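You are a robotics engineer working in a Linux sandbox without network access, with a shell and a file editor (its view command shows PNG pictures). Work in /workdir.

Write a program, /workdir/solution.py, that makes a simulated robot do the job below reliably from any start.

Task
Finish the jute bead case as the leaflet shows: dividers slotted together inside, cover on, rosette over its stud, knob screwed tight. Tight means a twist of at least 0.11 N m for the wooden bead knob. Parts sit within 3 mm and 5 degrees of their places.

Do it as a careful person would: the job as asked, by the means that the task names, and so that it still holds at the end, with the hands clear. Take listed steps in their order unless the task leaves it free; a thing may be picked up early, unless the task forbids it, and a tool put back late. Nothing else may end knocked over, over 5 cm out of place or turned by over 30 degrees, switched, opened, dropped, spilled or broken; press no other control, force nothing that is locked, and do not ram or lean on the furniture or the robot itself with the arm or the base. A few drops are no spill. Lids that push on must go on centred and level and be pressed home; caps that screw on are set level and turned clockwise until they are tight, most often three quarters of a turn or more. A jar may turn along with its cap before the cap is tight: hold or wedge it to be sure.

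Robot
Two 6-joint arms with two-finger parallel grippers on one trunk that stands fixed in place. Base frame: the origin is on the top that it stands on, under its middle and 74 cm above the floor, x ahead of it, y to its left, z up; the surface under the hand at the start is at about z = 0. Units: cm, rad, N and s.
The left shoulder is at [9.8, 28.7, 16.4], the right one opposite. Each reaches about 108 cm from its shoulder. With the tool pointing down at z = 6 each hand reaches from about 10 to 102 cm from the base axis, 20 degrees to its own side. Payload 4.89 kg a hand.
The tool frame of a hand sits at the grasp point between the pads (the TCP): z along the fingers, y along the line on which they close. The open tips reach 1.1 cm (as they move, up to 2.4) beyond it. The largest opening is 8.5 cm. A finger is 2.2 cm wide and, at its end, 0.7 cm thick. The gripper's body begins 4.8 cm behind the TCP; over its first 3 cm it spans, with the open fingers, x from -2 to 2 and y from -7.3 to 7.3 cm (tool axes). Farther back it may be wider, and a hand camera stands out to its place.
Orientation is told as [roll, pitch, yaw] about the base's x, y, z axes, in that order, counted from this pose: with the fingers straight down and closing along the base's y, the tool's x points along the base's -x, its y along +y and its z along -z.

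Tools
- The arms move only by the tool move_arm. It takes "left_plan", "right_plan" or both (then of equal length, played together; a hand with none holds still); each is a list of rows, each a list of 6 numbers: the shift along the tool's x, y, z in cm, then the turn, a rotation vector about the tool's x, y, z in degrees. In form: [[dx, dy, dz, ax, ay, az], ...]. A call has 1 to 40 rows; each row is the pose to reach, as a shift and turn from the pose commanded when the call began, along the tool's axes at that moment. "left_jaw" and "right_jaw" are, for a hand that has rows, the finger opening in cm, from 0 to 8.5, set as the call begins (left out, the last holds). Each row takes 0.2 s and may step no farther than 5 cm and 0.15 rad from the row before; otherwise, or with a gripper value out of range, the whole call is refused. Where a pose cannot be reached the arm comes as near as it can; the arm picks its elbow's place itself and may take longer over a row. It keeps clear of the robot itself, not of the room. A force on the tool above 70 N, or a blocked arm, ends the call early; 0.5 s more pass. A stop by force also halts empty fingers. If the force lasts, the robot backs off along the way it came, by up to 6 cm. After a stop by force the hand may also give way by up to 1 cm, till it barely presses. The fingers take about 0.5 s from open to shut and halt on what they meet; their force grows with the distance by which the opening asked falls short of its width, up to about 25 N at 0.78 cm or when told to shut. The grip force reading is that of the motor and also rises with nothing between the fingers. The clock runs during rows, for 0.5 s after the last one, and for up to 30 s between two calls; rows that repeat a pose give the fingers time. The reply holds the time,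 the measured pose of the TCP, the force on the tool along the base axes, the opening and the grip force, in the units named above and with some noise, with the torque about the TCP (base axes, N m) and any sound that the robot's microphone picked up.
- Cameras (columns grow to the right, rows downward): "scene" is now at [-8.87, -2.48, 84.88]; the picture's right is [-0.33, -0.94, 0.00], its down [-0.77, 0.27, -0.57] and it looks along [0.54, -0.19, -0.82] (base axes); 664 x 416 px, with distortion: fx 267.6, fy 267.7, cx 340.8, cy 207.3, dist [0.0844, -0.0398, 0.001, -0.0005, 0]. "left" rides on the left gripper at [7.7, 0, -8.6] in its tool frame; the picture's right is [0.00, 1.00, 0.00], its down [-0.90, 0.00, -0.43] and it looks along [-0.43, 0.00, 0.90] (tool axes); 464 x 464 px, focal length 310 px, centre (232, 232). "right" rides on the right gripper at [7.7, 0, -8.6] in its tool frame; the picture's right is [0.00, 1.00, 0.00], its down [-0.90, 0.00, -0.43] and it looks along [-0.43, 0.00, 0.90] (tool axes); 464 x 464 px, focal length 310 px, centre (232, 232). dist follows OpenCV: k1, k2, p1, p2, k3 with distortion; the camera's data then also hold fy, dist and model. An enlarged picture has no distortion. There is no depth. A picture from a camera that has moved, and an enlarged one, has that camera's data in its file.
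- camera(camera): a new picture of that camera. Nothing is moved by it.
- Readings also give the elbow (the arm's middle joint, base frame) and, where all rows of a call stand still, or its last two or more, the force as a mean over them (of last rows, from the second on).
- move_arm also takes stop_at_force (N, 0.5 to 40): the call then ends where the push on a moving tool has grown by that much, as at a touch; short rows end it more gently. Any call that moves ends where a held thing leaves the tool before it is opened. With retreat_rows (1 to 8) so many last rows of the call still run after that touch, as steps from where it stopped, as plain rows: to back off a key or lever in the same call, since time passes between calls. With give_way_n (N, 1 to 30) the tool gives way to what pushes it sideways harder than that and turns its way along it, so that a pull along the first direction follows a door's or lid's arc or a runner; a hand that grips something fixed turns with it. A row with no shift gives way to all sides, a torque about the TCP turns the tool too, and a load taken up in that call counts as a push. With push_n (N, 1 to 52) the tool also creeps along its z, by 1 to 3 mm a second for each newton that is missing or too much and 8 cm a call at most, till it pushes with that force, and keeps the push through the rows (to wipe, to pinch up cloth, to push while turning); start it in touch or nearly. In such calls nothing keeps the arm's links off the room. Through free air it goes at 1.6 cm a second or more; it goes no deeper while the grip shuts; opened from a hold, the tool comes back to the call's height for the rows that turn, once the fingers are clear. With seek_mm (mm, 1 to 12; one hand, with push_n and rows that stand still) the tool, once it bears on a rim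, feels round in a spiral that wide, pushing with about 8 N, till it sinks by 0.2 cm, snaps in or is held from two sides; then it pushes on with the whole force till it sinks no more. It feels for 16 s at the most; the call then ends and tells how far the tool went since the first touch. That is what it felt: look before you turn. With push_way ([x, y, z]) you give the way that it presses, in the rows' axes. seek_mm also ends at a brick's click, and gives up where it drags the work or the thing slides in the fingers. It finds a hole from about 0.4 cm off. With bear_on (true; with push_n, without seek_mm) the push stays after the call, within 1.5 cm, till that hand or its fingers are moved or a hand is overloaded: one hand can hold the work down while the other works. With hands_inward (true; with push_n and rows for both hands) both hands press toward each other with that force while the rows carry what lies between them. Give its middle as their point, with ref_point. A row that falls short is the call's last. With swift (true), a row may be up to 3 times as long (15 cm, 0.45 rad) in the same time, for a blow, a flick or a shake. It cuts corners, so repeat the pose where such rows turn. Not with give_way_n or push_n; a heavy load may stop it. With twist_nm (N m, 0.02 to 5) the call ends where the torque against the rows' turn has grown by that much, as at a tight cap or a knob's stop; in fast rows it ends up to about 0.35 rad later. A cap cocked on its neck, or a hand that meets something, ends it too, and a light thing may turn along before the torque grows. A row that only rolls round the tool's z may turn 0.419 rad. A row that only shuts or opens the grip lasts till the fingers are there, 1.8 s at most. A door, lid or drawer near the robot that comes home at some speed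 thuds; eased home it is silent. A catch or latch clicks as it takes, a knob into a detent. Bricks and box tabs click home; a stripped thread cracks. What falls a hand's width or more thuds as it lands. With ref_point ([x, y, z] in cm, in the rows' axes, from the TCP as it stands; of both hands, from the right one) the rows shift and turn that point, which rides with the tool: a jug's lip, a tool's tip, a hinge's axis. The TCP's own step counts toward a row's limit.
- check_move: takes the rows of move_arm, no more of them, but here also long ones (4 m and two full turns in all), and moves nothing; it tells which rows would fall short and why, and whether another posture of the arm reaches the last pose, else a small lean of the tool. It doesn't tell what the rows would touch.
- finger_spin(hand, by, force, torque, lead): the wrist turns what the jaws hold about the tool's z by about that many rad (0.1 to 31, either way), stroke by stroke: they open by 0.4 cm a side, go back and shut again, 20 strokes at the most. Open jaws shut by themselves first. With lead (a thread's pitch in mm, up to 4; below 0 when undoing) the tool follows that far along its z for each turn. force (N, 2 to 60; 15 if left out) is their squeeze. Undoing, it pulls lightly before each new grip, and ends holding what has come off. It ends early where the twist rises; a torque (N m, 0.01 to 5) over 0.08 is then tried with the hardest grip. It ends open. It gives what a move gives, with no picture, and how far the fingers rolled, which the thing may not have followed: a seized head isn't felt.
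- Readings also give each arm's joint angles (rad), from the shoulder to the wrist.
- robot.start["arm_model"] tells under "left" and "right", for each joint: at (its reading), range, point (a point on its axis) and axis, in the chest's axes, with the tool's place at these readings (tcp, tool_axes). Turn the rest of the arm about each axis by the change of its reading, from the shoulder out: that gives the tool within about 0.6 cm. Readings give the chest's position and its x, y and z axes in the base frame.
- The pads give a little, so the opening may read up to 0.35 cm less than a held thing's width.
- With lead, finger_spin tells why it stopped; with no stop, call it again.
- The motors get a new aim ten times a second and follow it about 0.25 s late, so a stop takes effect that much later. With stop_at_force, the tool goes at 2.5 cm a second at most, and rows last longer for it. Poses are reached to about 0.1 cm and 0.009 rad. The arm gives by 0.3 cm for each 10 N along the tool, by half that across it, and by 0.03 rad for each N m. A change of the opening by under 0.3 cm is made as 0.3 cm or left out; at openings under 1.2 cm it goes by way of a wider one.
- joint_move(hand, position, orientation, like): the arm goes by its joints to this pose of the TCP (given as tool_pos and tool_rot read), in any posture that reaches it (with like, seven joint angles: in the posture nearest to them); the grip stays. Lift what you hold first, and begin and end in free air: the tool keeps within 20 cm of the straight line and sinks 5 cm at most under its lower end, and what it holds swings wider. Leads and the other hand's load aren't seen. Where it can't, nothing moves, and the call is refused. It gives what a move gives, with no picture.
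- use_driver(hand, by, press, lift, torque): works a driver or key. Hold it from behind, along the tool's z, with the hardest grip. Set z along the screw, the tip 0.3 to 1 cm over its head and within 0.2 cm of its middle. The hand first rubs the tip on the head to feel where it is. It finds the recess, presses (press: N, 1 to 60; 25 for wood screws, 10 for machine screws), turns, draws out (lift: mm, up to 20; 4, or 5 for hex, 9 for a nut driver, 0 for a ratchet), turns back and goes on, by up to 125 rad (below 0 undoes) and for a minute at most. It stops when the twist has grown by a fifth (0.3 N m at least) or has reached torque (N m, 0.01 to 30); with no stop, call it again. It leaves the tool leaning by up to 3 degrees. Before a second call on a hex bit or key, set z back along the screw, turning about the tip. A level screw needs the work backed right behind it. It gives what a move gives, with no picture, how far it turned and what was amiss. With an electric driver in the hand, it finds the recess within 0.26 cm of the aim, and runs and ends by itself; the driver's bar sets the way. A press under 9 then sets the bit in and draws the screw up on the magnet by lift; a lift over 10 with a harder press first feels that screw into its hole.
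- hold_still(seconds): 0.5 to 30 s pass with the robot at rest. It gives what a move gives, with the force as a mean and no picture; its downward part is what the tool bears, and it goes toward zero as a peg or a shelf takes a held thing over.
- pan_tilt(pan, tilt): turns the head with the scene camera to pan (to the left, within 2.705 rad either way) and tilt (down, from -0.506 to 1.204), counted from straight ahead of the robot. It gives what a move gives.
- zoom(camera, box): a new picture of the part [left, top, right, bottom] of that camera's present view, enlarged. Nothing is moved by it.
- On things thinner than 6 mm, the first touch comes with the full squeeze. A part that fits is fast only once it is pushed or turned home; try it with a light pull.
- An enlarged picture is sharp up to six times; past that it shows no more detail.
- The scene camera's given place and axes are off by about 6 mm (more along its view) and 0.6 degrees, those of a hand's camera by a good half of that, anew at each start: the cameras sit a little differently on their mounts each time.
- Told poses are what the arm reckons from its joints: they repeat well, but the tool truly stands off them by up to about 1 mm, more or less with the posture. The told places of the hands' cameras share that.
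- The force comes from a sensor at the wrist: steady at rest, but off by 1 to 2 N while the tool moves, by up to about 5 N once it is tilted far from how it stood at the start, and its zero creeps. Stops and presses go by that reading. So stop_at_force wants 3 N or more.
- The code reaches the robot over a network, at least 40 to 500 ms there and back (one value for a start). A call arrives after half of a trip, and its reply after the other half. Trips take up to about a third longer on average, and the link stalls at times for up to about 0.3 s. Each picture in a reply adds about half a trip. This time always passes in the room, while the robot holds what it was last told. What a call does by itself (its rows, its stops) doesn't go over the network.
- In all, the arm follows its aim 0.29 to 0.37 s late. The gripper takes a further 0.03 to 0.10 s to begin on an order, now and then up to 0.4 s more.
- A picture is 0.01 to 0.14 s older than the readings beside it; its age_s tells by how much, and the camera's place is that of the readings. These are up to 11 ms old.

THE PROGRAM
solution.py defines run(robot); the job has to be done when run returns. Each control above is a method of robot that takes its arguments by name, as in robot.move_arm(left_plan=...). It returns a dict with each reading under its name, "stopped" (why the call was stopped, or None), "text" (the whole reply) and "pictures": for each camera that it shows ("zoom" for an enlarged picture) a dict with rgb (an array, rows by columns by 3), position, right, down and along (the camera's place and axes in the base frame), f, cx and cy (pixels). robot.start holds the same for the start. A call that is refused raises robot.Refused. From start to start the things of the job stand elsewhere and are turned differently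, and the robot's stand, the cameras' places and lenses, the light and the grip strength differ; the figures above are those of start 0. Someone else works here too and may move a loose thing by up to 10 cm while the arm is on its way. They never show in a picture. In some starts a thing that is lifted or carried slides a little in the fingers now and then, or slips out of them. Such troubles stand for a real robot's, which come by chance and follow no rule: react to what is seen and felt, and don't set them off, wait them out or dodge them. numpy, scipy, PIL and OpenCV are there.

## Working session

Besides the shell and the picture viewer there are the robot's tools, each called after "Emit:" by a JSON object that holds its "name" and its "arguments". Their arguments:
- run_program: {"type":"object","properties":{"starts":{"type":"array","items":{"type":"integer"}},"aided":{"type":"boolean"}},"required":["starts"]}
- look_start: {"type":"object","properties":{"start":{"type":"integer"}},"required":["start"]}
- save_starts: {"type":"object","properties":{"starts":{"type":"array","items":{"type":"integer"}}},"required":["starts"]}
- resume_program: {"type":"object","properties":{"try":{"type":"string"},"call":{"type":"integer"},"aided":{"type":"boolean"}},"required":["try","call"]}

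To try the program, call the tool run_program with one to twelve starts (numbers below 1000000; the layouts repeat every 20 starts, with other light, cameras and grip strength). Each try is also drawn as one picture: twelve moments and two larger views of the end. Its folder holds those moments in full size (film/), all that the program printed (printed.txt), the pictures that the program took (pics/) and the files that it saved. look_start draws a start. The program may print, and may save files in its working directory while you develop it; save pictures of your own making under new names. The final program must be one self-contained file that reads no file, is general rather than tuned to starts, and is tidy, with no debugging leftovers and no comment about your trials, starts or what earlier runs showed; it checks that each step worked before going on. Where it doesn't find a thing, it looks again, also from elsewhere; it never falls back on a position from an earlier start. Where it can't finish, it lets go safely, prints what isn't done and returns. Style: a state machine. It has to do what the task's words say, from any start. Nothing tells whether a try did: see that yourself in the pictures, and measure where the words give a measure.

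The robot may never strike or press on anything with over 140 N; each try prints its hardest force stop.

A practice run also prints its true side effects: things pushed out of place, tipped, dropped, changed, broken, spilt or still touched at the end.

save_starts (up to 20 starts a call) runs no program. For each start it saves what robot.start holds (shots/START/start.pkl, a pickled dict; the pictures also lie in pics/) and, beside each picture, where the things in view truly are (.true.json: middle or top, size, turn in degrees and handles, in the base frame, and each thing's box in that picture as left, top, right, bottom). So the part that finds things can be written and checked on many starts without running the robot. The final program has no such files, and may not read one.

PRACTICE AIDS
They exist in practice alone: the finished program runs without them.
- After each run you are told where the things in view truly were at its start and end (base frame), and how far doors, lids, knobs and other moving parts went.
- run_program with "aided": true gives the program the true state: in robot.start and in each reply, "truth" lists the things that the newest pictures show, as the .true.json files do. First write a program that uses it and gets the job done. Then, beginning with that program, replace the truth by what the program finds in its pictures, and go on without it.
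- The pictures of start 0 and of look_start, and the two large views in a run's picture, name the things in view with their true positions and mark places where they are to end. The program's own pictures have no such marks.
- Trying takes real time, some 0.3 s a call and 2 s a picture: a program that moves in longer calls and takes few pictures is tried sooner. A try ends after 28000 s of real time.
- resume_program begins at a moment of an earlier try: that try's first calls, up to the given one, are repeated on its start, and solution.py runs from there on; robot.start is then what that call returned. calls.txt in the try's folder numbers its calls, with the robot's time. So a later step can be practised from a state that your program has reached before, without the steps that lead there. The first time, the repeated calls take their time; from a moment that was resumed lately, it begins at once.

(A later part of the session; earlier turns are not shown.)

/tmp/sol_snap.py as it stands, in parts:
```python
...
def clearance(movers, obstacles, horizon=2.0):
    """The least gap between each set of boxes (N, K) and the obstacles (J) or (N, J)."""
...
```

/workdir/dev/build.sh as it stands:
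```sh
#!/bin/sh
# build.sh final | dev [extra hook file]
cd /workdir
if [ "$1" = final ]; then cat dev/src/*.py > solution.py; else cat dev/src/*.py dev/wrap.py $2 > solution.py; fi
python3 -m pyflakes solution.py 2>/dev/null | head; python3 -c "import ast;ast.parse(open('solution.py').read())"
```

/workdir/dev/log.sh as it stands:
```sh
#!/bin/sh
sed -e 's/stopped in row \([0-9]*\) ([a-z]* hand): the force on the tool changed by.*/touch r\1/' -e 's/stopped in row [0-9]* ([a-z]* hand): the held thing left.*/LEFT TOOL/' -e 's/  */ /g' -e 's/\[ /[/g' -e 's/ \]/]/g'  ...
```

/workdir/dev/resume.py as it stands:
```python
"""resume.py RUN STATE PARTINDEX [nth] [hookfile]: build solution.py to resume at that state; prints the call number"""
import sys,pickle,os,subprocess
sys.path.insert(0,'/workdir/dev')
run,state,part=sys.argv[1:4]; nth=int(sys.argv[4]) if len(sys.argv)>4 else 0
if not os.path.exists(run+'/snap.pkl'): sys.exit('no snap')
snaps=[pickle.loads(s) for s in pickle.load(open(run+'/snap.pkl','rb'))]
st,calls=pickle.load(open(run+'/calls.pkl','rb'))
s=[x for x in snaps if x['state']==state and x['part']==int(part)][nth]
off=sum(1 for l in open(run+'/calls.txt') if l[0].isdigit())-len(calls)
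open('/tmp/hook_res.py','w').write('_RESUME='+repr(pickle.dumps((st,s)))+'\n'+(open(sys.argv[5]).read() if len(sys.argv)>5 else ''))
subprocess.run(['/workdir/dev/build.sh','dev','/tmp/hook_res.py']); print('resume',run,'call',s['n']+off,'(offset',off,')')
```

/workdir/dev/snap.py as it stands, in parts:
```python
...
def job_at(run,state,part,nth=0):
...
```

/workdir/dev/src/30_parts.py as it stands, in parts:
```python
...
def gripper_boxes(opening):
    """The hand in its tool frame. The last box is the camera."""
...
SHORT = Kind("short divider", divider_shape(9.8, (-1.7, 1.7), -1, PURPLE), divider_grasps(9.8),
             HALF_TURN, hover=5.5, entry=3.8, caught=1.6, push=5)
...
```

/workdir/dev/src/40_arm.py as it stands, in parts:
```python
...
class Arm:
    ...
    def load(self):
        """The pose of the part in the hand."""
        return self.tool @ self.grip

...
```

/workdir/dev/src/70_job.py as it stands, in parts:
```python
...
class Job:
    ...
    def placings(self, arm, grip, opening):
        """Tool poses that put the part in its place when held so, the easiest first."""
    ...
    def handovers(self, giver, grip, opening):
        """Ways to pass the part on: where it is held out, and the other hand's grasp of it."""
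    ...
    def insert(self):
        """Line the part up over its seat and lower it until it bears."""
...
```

```bash
cd /workdir && cat dev/src/40_arm.py dev/src/50_cell.py
```

```text
# ------------------------------------------------------------------------------- one arm

class Setback(Exception):
    """A step has not worked."""


class Dropped(Setback):
    """The hand no longer holds its part."""


TOOL_DOWN = np.diag([-1.0, 1.0, -1.0, 1.0])


def tool_pose(position, yaw=0.0, pitch=0.0):
    """With a positive pitch the fingers lean toward the hand's camera."""
    return frame(position) @ turn(Z, yaw) @ turn(Y, pitch) @ TOOL_DOWN


def lean_of(tools):
    return degrees_between(tools[..., :3, 2], -Z)


def straight(start, goal, stride=4.0):
    """Poses along the straight line, in steps that the arm accepts."""
    step = difference(start, goal)
    count = int(max(norm(step[:3]) / stride, norm(step[3:]) / 0.13)) + 1
    return nudged(start, np.outer(np.arange(1, count + 1) / count, step))


class Arm:
    def __init__(self, robot, side):
        self.robot, self.side, start = robot, side, robot.start
        self.read(start)
        self.aim, self.jaw = self.tool, self.width
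        self.part = self.grip = None  # what it holds, and that part's pose in the tool frame
        self.grasp, self.least_width = None, 0.0
        picture = Shot(start["pictures"][side])
        self.lens = inv(self.tool) @ picture.told
        self.mount, self.cast = np.eye(4), 0.0  # how the camera's place and colours are off
        self.f, self.centre, self.size = picture.f, picture.centre + 0.5, picture.size

        model = start["arm_model"][side]
        chest = frame(start["chest position"], np.transpose(start["chest axes"]))
        self.base, shoulder, _, elbow, bend, swivel, flange, tcp = carry(
            chest, np.array(model["point"] + [model["tcp"]]))
        axes = np.array(model["axis"]) @ chest[:3, :3].T
        wrist = swivel + axes[5] * ((flange - swivel) @ axes[5])
        self.offsets = (np.array([shoulder, elbow, wrist]) - self.base) @ axes[1]
        self.upper, self.fore = (norm(np.cross(v, axes[1])) for v in (elbow - shoulder, bend - elbow))
        self.neck, self.hand = norm(wrist - swivel), norm(tcp - wrist)
        self.roll_limit = model["range"][6][1] - 0.12

    def read(self, reply):
        side = self.side
        axes = Rotation.from_euler("xyz", reply[side + "_tool_rot"]).as_matrix()
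        self.tool = frame(reply[side + "_tool_pos"], axes) @ TOOL_DOWN
        self.width = float(np.clip(reply[side + "_gripper_width"], 0, 8.5))
        self.torque = np.array(reply[side + "_torque"])

    def posture(self, tools):
        """For each tool pose: the links' boxes, the last joint's angle, and if it is in reach."""
        forward = tools[:, :3, 2]
        wrist = tools[:, :3, 3] - self.hand * forward
        x, y, _ = (wrist - self.base).T
        radius = np.hypot(x, y)
        heading = np.arctan2(y, x) - np.arcsin(np.clip(self.offsets[2] / radius, -1, 1))
        ahead, aside, _ = rotation(np.outer(heading, Z)).transpose(2, 0, 1)
        neck = np.cross(forward, aside)
        swivel = wrist - self.neck * unit(neck)
        out, up = np.sum((swivel - self.base) * ahead, 1), swivel[:, 2] - self.base[2]
        span = np.hypot(out, up)
        rise = np.arctan2(up, out) + np.arccos(np.clip(
            (span ** 2 + self.upper ** 2 - self.fore ** 2) / (2 * span * self.upper), -1, 1))
        elbow = self.base + self.upper * (ahead * np.cos(rise)[:, None] + np.outer(np.sin(rise), Z))
        upper, fore = self.offsets[0] * aside, self.offsets[1] * aside
        bend = swivel - self.offsets[2] * aside + fore
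        links = np.stack([beam(self.base + upper, elbow + upper, 6), beam(elbow + fore, bend, 4.6),
                          beam(bend, swivel, 4), beam(swivel, wrist, 4)], 1)
        roll = np.arctan2(np.sum(tools[:, :3, 1] * neck, 1), -np.sum(tools[:, :3, 0] * neck, 1))
        able = ((radius > abs(self.offsets[2]) + 3) & (norm(neck, axis=1) > 0.3) & (span > 14)
                & (span < self.upper + self.fore - 2) & (np.abs(roll) < self.roll_limit))
        return links, roll, able

    def strain(self, tools):
        """A cost for poses that turn the wrist far, or the camera away from the robot."""
        return np.abs(self.posture(tools)[1]) + degrees_between(tools[:, :3, 0], -X) / 200

    def crossing(self, tools):
        """How far the hand leans over to the other arm's side, from -1 to 1."""
        return tools[:, 1, 2] * np.sign(self.base[1])

    def hand_boxes(self, opening=None, loaded=True):
        boxes = gripper_boxes(self.width if opening is None else opening)
        if loaded and self.part:
            return np.concatenate([self.grip @ self.part.kind.shape.boxes, boxes])
        return boxes

    def body(self, loaded=True):
        """The boxes of the arm as it stands; the camera comes last."""
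        return np.concatenate([self.posture(self.tool[None])[0][0],
                               self.tool @ self.hand_boxes(loaded=loaded)])

    def arc(self, start, goal, long_way=False):
        """Poses that swing round the arm's base, three to each step that the arm accepts."""
        ends = np.array([start, goal])
        leans = swing(-Z, ends[:, :3, 2])
        level = rotation(-leans) @ ends[:, :3, :3]
        yaws = np.unwrap(np.arctan2(-level[:, 1, 0], -level[:, 0, 0]))
        if long_way:
            yaws[1] -= np.copysign(2 * np.pi, yaws[1] - yaws[0])
        x, y, _ = (ends[:, :3, 3] - self.base).T
        values = np.column_stack([np.hypot(x, y), np.unwrap(np.arctan2(y, x)), ends[:, 2, 3], yaws,
                                  leans])
        change = values[1] - values[0]
        length = norm([change[0], change[1] * values[:, 0].max(), change[2]])
        count = 3 * (int(max(length / 4, (abs(change[3]) + norm(change[4:])) / 0.135)) + 1)
        values = values[0] + np.outer(np.arange(1, count + 1) / count, change)
        radius, heading, height, yaw = values[:, :4].T
        return (shift(self.base[0] + radius * np.cos(heading),
                      self.base[1] + radius * np.sin(heading), height)
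                @ frame(axes=rotation(values[:, 4:])) @ turn(Z, np.degrees(yaw)) @ TOOL_DOWN)

    def plan(self, poses):
        rows = to_step(inv(self.aim) @ poses)
        return {self.side + "_plan": np.hstack([rows[:, :3], np.degrees(rows[:, 3:])]).tolist()}

    def reaches(self, poses, onward=None):
        """Ask the robot if it can follow these poses, and from there go straight onward."""
        picked = poses[::-1][::max(2, len(poses) // 30 + 1)][::-1]
        if onward is not None:
            picked = np.concatenate([picked, straight(poses[-1], onward, 0.7)])
        try:
            return "every row is in reach" in self.robot.check_move(**self.plan(picked))["text"]
        except self.robot.Refused:
            return False

    def took(self, reply, goal=None):
        """Note a reply, and tell if the tool got to the goal.

        Rows count from the commanded pose, which is not told. It is the goal where the tool
        got there, and about the measured pose where it did not.
        """
        self.read(reply)
        miss = np.full(6, np.inf) if goal is None else difference(goal, self.tool)
        arrived = norm(miss[:3]) < 0.4 and norm(miss[3:]) < 0.04 and not reply["stopped"]
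        on_course = arrived and "commanded pose" not in reply["text"]
        self.aim = nudged(goal, miss / 2) if on_course else self.tool
        if self.part and (self.width < self.least_width or "left the tool" in reply["text"]):
            raise Dropped(f"the {self.part.kind.name} slipped out of the {self.side} hand")
        return arrived

    def follow(self, poses, jaw=None, **options):
        """Go through the poses and come to rest; tell if the tool got to the last one."""
        if jaw is not None:
            self.jaw = options[self.side + "_jaw"] = float(jaw)
        poses = np.concatenate([poses, poses[-1:]])
        turned = norm(difference(self.aim, poses)[:, 3:], axis=1).max()
        for part in np.array_split(poses, (len(poses) - 1) // (40 if turned < 2.8 else 21) + 1):
            reply = self.robot.move_arm(**self.plan(part), **options)
            if not self.took(reply, part[-1]) or "commanded pose" in reply["text"]:
                return norm(self.tool[:3, 3] - poses[-1, :3, 3]) < 0.15
        return True

    def slide(self, goal, stride=4.0, **options):
        return self.follow(straight(self.aim, goal, stride), **options)

    def set_jaw(self, opening):
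        self.follow(np.array([self.aim] * 3), opening)

    @property
    def load(self):
        """The pose of the part in the hand."""
        return self.tool @ self.grip

    def squeeze(self):
        """How the fingers press the part narrower, where it is one that gives."""
        soft = self.part.kind in (LID, FLOWER)
        scale = np.diag([1, self.width / self.grasp.width if soft else 1, 1, 1])
        return self.tool @ scale @ inv(self.tool)

    def take_up(self, part, pose, grasp):
        self.part, self.grip, self.grasp = part, inv(self.tool) @ pose, grasp
        self.least_width = (min(self.width, grasp.width) + grasp.closed) / 2 - 0.05
        part.pose, part.done = None, False

    def let_go(self):
        """Open the hand just enough, and tell where its part was."""
        pose, self.part = self.load, None
        self.set_jaw(self.grasp.opening)
        return pose

    def picture(self, point=None, radius=0.0):
        """The whole view, or an enlarged one of the sphere round the point."""
        if point is not None:
            local = carry(inv(self.tool @ self.lens @ self.mount), np.array([point]))[0]
            half = max(radius * self.f * norm(local) / max(local[2], 1) ** 2, self.size[0] / 11)
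            if half < 0.45 * self.size[0]:
                middle = np.clip(self.centre + self.f * local[:2] / max(local[2], 1), half,
                                 self.size - half)
                corners = np.concatenate([middle - half, middle + half]).astype(int).tolist()
                return self.robot.zoom(camera=self.side, box=corners)["pictures"]["zoom"]
        return self.robot.camera(camera=self.side)["pictures"][self.side]


# --------------------------------------------------------- both arms among the known things

BOARD = board_boxes()
TABLE = box((-20, 70), (-85, 85), (-6, 0))
WALL = box((70, 90), (-100, 100), (-6, 100))
MAST = box((-12, 7), (-7, 7), (0, 100))
UNSEEN_BOARD = box((10, 70), (-85, 85), (0, 8))
UNSEEN_LEAFLET = np.array([box((42, 70), (-45, 45), (0, 14)), box((48, 70), (-45, 45), (0, 27))])
LOW_THINGS = 6.8  # nothing on the board is higher, until the cover is on
MARGIN = 0.5


def lowest(boxes):
    return (boxes[..., 2, 3] - np.abs(boxes[..., 2, :3]).sum(-1)).min(-1)


class Cell:
    def __init__(self, robot):
        self.arms = [Arm(robot, "left"), Arm(robot, "right")]
        self.stands = np.array([shift(*arm.base[:2]) @ box((-7, 7), (-7, 7), (0, 23))
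                                for arm in self.arms])
        self.board = self.leaflet = None
        self.parts = kit()
        self.cover = next(part for part in self.parts if part.kind is LID)

    def other(self, arm):
        return self.arms[arm is self.arms[0]]

    def nearest_first(self, point):
        return sorted(self.arms, key=lambda arm: norm(arm.base[:2] - point[:2]))

    def place_of(self, part):
        return (part.on.pose if part.on else self.board) @ part.place

    def things(self, without=(), leaflet=True):
        """The boxes of all that is known to lie or stand on the table."""
        boxes = [TABLE[None]]
        if self.board is not None:
            boxes.append(self.board @ BOARD)
        if leaflet and self.leaflet is not None:
            boxes.append(self.leaflet @ LEAFLET.boxes)
        return np.concatenate(boxes + [part.pose @ part.kind.shape.boxes for part in self.parts
                                       if part.pose is not None and part not in without])

    def slide_board(self, motion):
        """Note that the board has moved, and all that lies on it."""
        for part in self.parts:
            if part.pose is not None and (np.abs(inv(BOARD[0]) @ inv(self.board) @ part.pose)[:2, 3] < 1).all():
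                part.pose = motion @ part.pose
        self.board = motion @ self.board

    def may_rest(self, part, poses, slack):
        """At which poses the part lies on something, in nothing, and not where another one is."""
        boxes = part.kind.shape.boxes
        others = [other for other in self.parts if other is not part and other.pose is not None]
        solid = self.things([each for each in self.parts if each.kind is not LID or not each.done])
        solid = solid[norm(solid[:, :3, :3], axis=1)[:, :2].max(1) > 0.31]  # but for stud and peg
        cores = poses[:, None] @ boxes @ np.diag([0.7, 0.7, 0.7, 1])
        good = clearance(cores, solid, 0) > -slack
        lowered = (shift(z=-0.3 - slack) @ poses[good])[:, None] @ boxes
        good[good] = clearance(lowered, self.things([part], leaflet=False), 0.1) < 0
        for other in others:
            if other.kind in DIVIDERS:
                local = inv(other.pose) @ poses
                within = np.abs(local[:, :3, 3]) < np.diag(other.kind.shape.boxes[0])[:3] + 0.5
                good &= ~(within.all(1) & (np.abs(local[:, 1, 1]) > 0.9))
        return good

    def open_spots(self, near):
        """Places on the table or the board to put a part; the most open and nearest come first."""
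        x, y = combos(range(16, 48, 4), range(-40, 41, 4))
        on_board = carry(inv(self.board), np.stack([x, y, 0 * x], 1))
        off_edge = (np.abs(on_board) - np.diag(BOARD[0])[:3])[:, :2].max(1)
        spots = shift(x, y, BOARD_TOP * (off_edge < 0))
        around = np.concatenate([self.things()[2:], self.stands, [MAST]])
        room = clearance(spots[:, None] @ box((-1, 1), (-1, 1), (0, 2)), around, 9)
        merit = np.minimum(room, np.abs(off_edge) + 3) - norm(spots[:, :3, 3] - near, axis=1) / 15
        return spots[np.argsort(-merit)]

    def ways_out(self, part):
        """Level directions in which the part can slide toward open ground; the best come first."""
        boxes = shift(z=0.3) @ part.pose @ part.kind.shape.boxes
        around = np.concatenate([self.things([part]), self.stands, [MAST, WALL]])
        around = around[around[:, 2, 3] + np.abs(around[:, 2, :3]).sum(1) > lowest(boxes)]
        ways, lengths = turn(Z, np.arange(0, 360, 5))[:, :3, 0], np.arange(1, 13)[:, None]
        shifts = frame(lengths[..., None] * ways).reshape(-1, 1, 4, 4)
        room = clearance(shifts @ boxes, around).reshape(len(lengths), -1)
        free = np.cumprod(room > min(clearance(boxes[None], around)[0], 0) - 0.05, 0)
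        merit = (free * (room + 3 - lengths / 20)).max(0) + free[:3].sum(0)
        return ways[np.argsort(-merit)[:free[0].sum()]][:24:2]

    def gaps(self, arm, tools, hand=None, without=(), alone=False):
        """How much room the arm has at each tool pose; -inf where the pose is out of reach."""
        links, _, able = arm.posture(tools)
        gaps = np.full(len(tools), -np.inf)
        if not able.any():
            return gaps
        links, hand = links[able], tools[able, None] @ (arm.hand_boxes() if hand is None else hand)
        room = [self.things(without), [WALL, MAST]]
        room += [[UNSEEN_BOARD]] if self.board is None else []
        room += [UNSEEN_LEAFLET] if self.leaflet is None else []
        found = [clearance(hand, np.concatenate(room + [self.stands])),
                 clearance(links[:, 1:], np.concatenate(room)), clearance(hand, links[:, :1]) + 0.5]
        if not alone:
            both = np.concatenate([links, hand], 1)
            found.append(clearance(both, self.other(arm).body(), 4) - 1)
        gaps[able] = np.min(found, 0)
        return gaps

    def route(self, arm, start, goal, hand):
        """A clear way to the goal: up as far as needed, across and down. None if there is none.

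        Near its ends the way may be as tight as they are, except against the other arm.
        """
        ends = np.array([start, goal])
        near = norm(goal[:2, 3] - start[:2, 3]) < 4
        leaving = min(self.gaps(arm, ends[:1], hand)[0] - 0.1, MARGIN)
        arriving = min(self.gaps(arm, ends[1:], hand, alone=True)[0] - 0.1, MARGIN)
        bottoms = lowest(ends[:, None] @ hand)
        heights = np.maximum(bottoms.min(), [0] * int(near) + [LOW_THINGS, 11.5, 17, 24, 31])
        for height, long_way in itertools.product(np.unique(heights), (False, True)):
            up, over = shift(z=np.maximum(height - bottoms, 0)) @ ends
            rise, across, fall = straight(start, up), arm.arc(up, over, long_way), straight(over, goal)
            if np.abs(np.diff(arm.posture(np.concatenate([rise, across, fall]))[1])).max() > 1:
                continue
            legs = ((fall, arriving), (rise, leaving),
                    (across, min(leaving, arriving) if near else MARGIN))
            if all(self.gaps(arm, poses, hand).min() > least for poses, least in legs):
                return np.concatenate([rise, rise[-1:], across[2::3], [over], fall])
        return None

    def travel(self, arm, goals, opening=None, onward=None):
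        """Go to the first of the goals to which there is a way, and tell which one that was.

        onward holds, for each goal, a pose that the arm has to be able to reach from there.
        """
        hand = arm.hand_boxes() if opening is None else np.concatenate(
            [arm.hand_boxes(opening), arm.hand_boxes()])
        other = self.other(arm)
        for first_park in (None, arm) if other.part else (None, other, arm):
            if first_park and not self.park(first_park):
                continue
            for index, (goal, end) in enumerate(zip(goals, goals if onward is None else onward)):
                poses = self.route(arm, arm.aim, goal, hand)
                if poses is not None and arm.reaches(poses, end):
                    if not arm.follow(poses, opening):
                        raise Setback(f"the {arm.side} arm was stopped on its way")
                    return index
        return None

    def park(self, arm):
        """Draw the arm back to its own side, if need be sideways first; tell if it has moved."""
        home, hand = tool_pose((36, 0.85 * arm.base[1], 33)), arm.hand_boxes()
        if norm(difference(arm.tool, home)) < 1:
            return False
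        tight = min(self.gaps(arm, arm.aim[None])[0] - 0.1, MARGIN)
        ways = [0 * Y, np.sign(arm.base[1]) * Y, -arm.aim[:3, 2], -X, X]
        for distance, way in itertools.product((8, 16), ways):
            escape = straight(arm.aim, frame(distance * way) @ arm.aim, 2)
            if self.gaps(arm, escape).min() > tight:
                onward = self.route(arm, escape[-1], home, hand)
                if onward is not None and arm.reaches(np.concatenate([escape, onward])):
                    return arm.follow(np.concatenate([escape, onward]))
        return False

    def shoot(self, arm, point=None, radius=0.0, without=()):
        screens = np.concatenate([arm.body(False)[:-1], self.other(arm).body(False)])
        shot = Shot(arm.picture(point, radius), arm.mount, arm.cast, screens)
        return shot.expect(self.things(without))

    def viewpoints(self, arm, point, distance):
        """Tool poses that have the point in view; the present one is the first if it does."""
        yaw, pitch, u, v = combos(range(-165, 181, 15), range(-45, 46, 15), (-0.3, 0, 0.3),
                                  (-0.35, -0.1))
        tools = tool_pose((0, 0, 0), yaw, pitch)
        cameras = tools @ arm.lens
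        rays = unit(np.einsum("nij,nj->ni", cameras[:, :3, :3], np.stack([u, v, u * 0 + 1], 1)))
        tools[:, :3, 3] = point - distance * rays - cameras[:, :3, 3]
        x, y, z = carry(inv(arm.aim @ arm.lens), np.array([point]))[0]
        if 0.8 < z / distance < 1.2 and abs(x) < 0.4 * z and -0.45 * z < y < 0.03 * z:
            tools = np.concatenate([[arm.aim], tools])
        return tools

    def look(self, arm, points, radius, distance, unlike=(), apart=30, without=(), face=None):
        """Take a picture of the points along a clear line of sight that differs from those of
        the other eyes. None if the arm finds no such place."""
        middle = np.mean(points, 0)
        tools = self.viewpoints(arm, middle, distance)
        eyes = (tools @ arm.lens)[:, :3, 3]
        rays = unit(middle - eyes)
        step = difference(arm.aim, tools)
        costs = norm(step[:, :3], axis=1) / 12 + norm(step[:, 3:], axis=1) + lean_of(tools) / 50
        costs += np.maximum(degrees_between(rays, -Z) - 55, 0) / 2
        if face is not None:
            costs += 20 * np.maximum(0.5 - np.abs(rays @ face), 0)
        for eye in unlike:
            costs += np.maximum(apart - degrees_between(rays, middle - eye), 0) / 2
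        hidden = np.zeros((len(eyes), len(points)), bool)
        for solid in np.concatenate([self.things(without), self.other(arm).body(False)]):
            hidden |= ray_depth(eyes[:, None], points - eyes[:, None], solid) < 0.97
        order = np.argsort(costs + 12 * hidden.mean(1))
        other = self.other(arm)
        leeway_of_other = np.concatenate(shift(z=[-6, 3] if other.part else [0])[:, None] @ other.body())
        for batch in np.array_split(order, 8):
            goals = tools[batch[self.gaps(arm, tools[batch]) > 1.5]]
            goals = goals[clearance(goals[:, None] @ arm.hand_boxes(), leeway_of_other, 4) > 3]
            if not len(goals):
                continue
            if np.allclose(goals[0], arm.aim) or self.travel(arm, goals[:24:4]) is not None:
                return self.shoot(arm, middle, radius, without)
        return None


    def views(self, points, radius, distance, count, without=(), face=None, unlike=()):
        """Pictures of the points from different sides, by the nearer hand if it can."""
        shots = []
        for arm in self.nearest_first(np.mean(points, 0)):
            while len(shots) < count and not arm.part:
                eyes = [*unlike, *(shot.eye for shot in shots)]
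                shot = self.look(arm, points, radius, distance, eyes, 45, without, face)
                if not shot:
                    break
                shots.append(shot)
        return shots
```

```bash
cd /workdir && cat > /tmp/hook_stop2.py <<'E'
def _onstate(j,nm):
    if nm in('check',) or sum(j.setbacks.values())>4: return lambda: None
E
python3 dev/resume.py runs/026_start36 reach 4 1 /tmp/hook_stop2.py; cat dev/wrap.py
```

```text
resume runs/026_start36 call 227 (offset 0 )


# ===================== DEV WRAPPER =====================
import pickle as _pk, sys as _sys, time as _time, traceback as _tb, contextlib as _cl
np.set_printoptions(precision=2,suppress=True,linewidth=220)
class _Rec:
    def __init__(s,robot): s._r=robot; s.start=robot.start; s.Refused=robot.Refused; s.calls=[]; s.last=robot.start; s.truth=robot.start.get('truth'); s.t=0
    def __getattr__(s,name):
        def call(**kw):
            hook=globals().get('_before')
            if hook: hook(s,name,kw)
            try: r=getattr(s._r,name)(**kw)
            except s.Refused as e:
                s.calls.append((name,kw,str(e))); print('   REFUSED',name,e); raise
            s.calls.append((name,kw,{k:({c:{a:b for a,b in p.items() if a!='rgb'} for c,p in v.items()} if k=='pictures' else v) for k,v in r.items()}))
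            s.truth=r.get('truth',s.truth); s.t=r.get('t',s.t)
            if name not in('camera','zoom','check_move'):
                ex=[l for l in r['text'].split('\n') if not l.startswith(('t:','left_','right_','chest','head','left joints','right joints'))]
                h=kw.get('hand') or ('left' if 'left_plan' in kw else 'right')
                if ex or r['stopped']: print(f'   #{len(s.calls)}',name,h,r[h+'_tool_pos'],'F',r[h+'_wrist_force'],'w',r[h+'_gripper_width'],r['stopped'] or '',' | '.join(ex)[:160].replace('the force on the tool changed by as much as was asked; commanded pose now lies on the row\'s line','touch'))
            elif name=='check_move' and 'every row' not in r['text']: print(f'   #{len(s.calls)} check',r['text'][:110].replace('\n',' '))
            return r
        return call
_REC=None; _FITS=[]; _SNAP=[]
def _snap(j,nm):
    c=j.cell; ix=lambda p:None if p is None else c.parts.index(p); g=lambda x:x and dict(vars(x))
    return _pk.dumps(dict(n=len(_REC.calls),state=nm,board=c.board,leaflet=c.leaflet,parts=[(p.pose,p.near,p.done) for p in c.parts],part=ix(j.part),arm=j.arm and c.arms.index(j.arm),grasp=g(j.grasp),goal=j.goal,
      arms=[dict(mount=a.mount,cast=a.cast,aim=a.aim,jaw=a.jaw,tool=a.tool,width=a.width,part=ix(a.part),grip=a.grip,grasp=g(a.grasp),least_width=a.least_width) for a in c.arms]))
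def _restore(j,s):
    c=j.cell; P=lambda i:None if i is None else c.parts[i]; G=lambda d:d and Grasp(**{k:d.get(k,inv(d["tool"])) for k in Grasp.__dataclass_fields__})
    c.board,c.leaflet=s['board'],s['leaflet']
    for p,v in zip(c.parts,s['parts']): p.pose,p.near,p.done=v
    for a,d in zip(c.arms,s['arms']): vars(a).update(d); a.part=P(d['part']); a.grasp=G(d['grasp'])
    j.part,j.arm,j.grasp,j.goal=P(s['part']),None if s['arm'] is None else c.arms[s['arm']],G(s['grasp']),s['goal']
    return getattr(j,s['state'])
def _name(shape):
    for n,s in (('long',LONG.shape),('short',SHORT.shape),('cover',COVER),('rosette',ROSETTE),('knob',KNOB),('jute',CASE),('leaflet',LEAFLET),('stud',STUD)):
        if shape is s or (shape.boxes is s.boxes and len(s.boxes)): return n
    return '?'
def _err(n,pose):
    c=pose[:3,3]+pose[:3,2]*{'cover':1.6,'stud':1.6,'jute':3.5,'leaflet':13.3}.get(n,0)+pose[:3,0]*{'leaflet':9.5}.get(n,0)
    T=[t for t in (_REC.truth or []) if {'stud':'cover','jute':'jute bead case'}.get(n,n) in t['name']]
    s=f'{c} tilt {degrees_between(pose[:3,2],Z):.1f} yaw {np.degrees(np.arctan2(pose[1,0],pose[0,0])):.1f}'
    if T:
        t=min(T,key=lambda t:norm(c-t['centre'])); s+=f"  ERR {c-t['centre']} true tilt {t['tilt']} yaw {t['yaw']:.0f}"
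    return s
def _note(tag,shape,shots,f):
    n=_name(shape)
    print(f'   #{len(_REC.calls)} f{len(_FITS)} {tag} {n} x{len(shots)}',f'sup {f.support:.2f} st {f.stained:.2f} {np.round(f.found).astype(int)}/{np.round(f.expected).astype(int)}{"" if f.seen else " UNSEEN"} sc {f.score:.0f} {_err(n,f.pose)}' if f else None)
    hook=globals().get('_onfit')
    if hook: hook(len(_FITS),tag,shape,shots,f)
    _FITS.append(None)
def _patch():
    g=globals()
    fn=g['fit_near']
    def fit_near(shape,shots,*a,**k):
        f=fn(shape,shots,*a,**k); who=_sys._getframe(1).f_code.co_name
        if who=='<genexpr>': who=_sys._getframe(2).f_code.co_name
        if who not in('calibrate','<listcomp>','register'): _note(who,shape,shots,f)
        return f
    g['fit_near']=fit_near
    bl=g['best_level']
    def best_level(shape,shots,*a,**k):
        f=bl(shape,shots,*a,**k); _note('level',shape,shots,f[0]); return f
    g['best_level']=best_level
    cal=g['calibrate']
    def calibrate(shots,board):
        m,b=cal(shots,board); s=to_step(m); print('   mount',len(shots),s[:3],np.degrees(s[3:]),'board',_err('jute',b)); return m,b
    g['calibrate']=calibrate
    cc=g['colour_cast']
    def colour_cast(*a):
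        c=cc(*a); print('   cast',c); return c
    g['colour_cast']=colour_cast
    sp=Job.spot
    def spot(self,part,shots,*a,**k):
        f=sp(self,part,shots,*a,**k); _note('spot '+str([int(g.score) for g in f]),part.kind.shape,shots,f[0] if f else None); return f
    Job.spot=spot
    for nm,f in list(vars(Job).items()):
        if callable(f) and nm in _STATES:
            def mk(f,nm):
                def w(self):
                    print(f'[{nm}] {self.part.kind.name if self.part else ""} #{len(_REC.calls)} t={_REC.t} cpu={_time.process_time()-_T0:.0f}')
                    _SNAP.append(_snap(self,nm))
                    hook=globals().get('_onstate')
                    return (hook and hook(self,nm)) or f(self)
                return w
            setattr(Job,nm,mk(f,nm))
_STATES='survey calibrate take_stock find search reach close note_drop carry_over align insert release check screw finish give_up hand_over press shove review unscrew make_way set_down'.split()
_run=run
def run(robot):
    global _REC,_T0
    _T0=_time.process_time(); _REC=_Rec(robot); _patch()
    if '_RESUME' in globals():
        st,snap=_pk.loads(_RESUME)
        for p in st['pictures'].values(): p['rgb']=np.zeros((464,464,3),np.uint8)
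        _REC.start=st; first=Job.survey
        def survey(self): Job.survey=first; return _restore(self,snap)
        Job.survey=survey
    with open('log.txt','w',buffering=1) as f, _cl.redirect_stdout(f):
        try: _run(_REC)
        except Exception: _tb.print_exc(file=f)
    st={k:({c:{a:b for a,b in p.items() if a!='rgb'} for c,p in v.items()} if k=='pictures' else v) for k,v in _REC.start.items()}
    _pk.dump(_SNAP,open('snap.pkl','wb'))
    _pk.dump((st,_REC.calls),open('calls.pkl','wb'))
    L=open('log.txt').read().split('\n')
    print('setbacks',sum(l.startswith('Setback') for l in L),'|',[l for l in L if l][-1][:150])
```

Emit:
{"name": "resume_program", "arguments": {"try": "runs/026_start36", "call": 227, "aided": true}}

```text
start 36: the program ran to its end; ended at 588 s after 81 calls; force stops 0; side effects: none; picture: runs/032_start36/film.png
truly, at the start (base frame, cm): long card divider middle [32.5, 4.0, 2.8], turned 0.0 degrees; long card divider middle [32.5, 9.5, 2.8], turned 0.0 degrees; short card divider middle [32.5, 15.0, 2.8], turned 0.0 degrees; short card divider middle [32.5, 20.5, 2.8], turned 0.0 degrees; short card divider middle [32.5, 26.0, 2.8], turned 0.0 degrees; bead case cover middle [34.1, -25.7, 3.2], turned -178.0 degrees; wooden bead knob middle [38.1, -42.1, 1.9], turned 92.0 degrees; bead case leaflet middle [58.8, -15.7, 13.3], turned -90.0 degrees; jute bead case middle [32.5, -9.5, 3.5], turned -90.0 degrees; project board middle [32.5, -9.5, 1.4], turned -90.0 degrees
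truly, at the end (base frame, cm): long card divider middle [34.2, -9.4, 3.3], turned -90.0 degrees; long card divider middle [30.8, -9.4, 3.3], turned -90.0 degrees; short card divider middle [32.5, -13.2, 3.3], turned 0.0 degrees; short card divider middle [32.5, -9.4, 3.3], turned 0.0 degrees; short card divider middle [17.3, 16.7, 0.6], turned -31.0 degrees; bead case cover middle [34.1, -25.6, 3.2], turned -178.0 degrees; pierced rosette middle [24.8, -44.7, 1.4], turned 87.0 degrees; wooden bead knob middle [38.1, -42.0, 1.9], turned 92.0 degrees; jute bead case middle [32.5, -9.4, 3.5], turned -90.0 degrees; project board middle [32.5, -9.4, 1.4], turned -90.0 degrees; bead case leaflet middle [58.8, -15.7, 13.3], turned -90.0 degrees
setbacks 4 | [review] short divider #81 t=587.5 cpu=28
```

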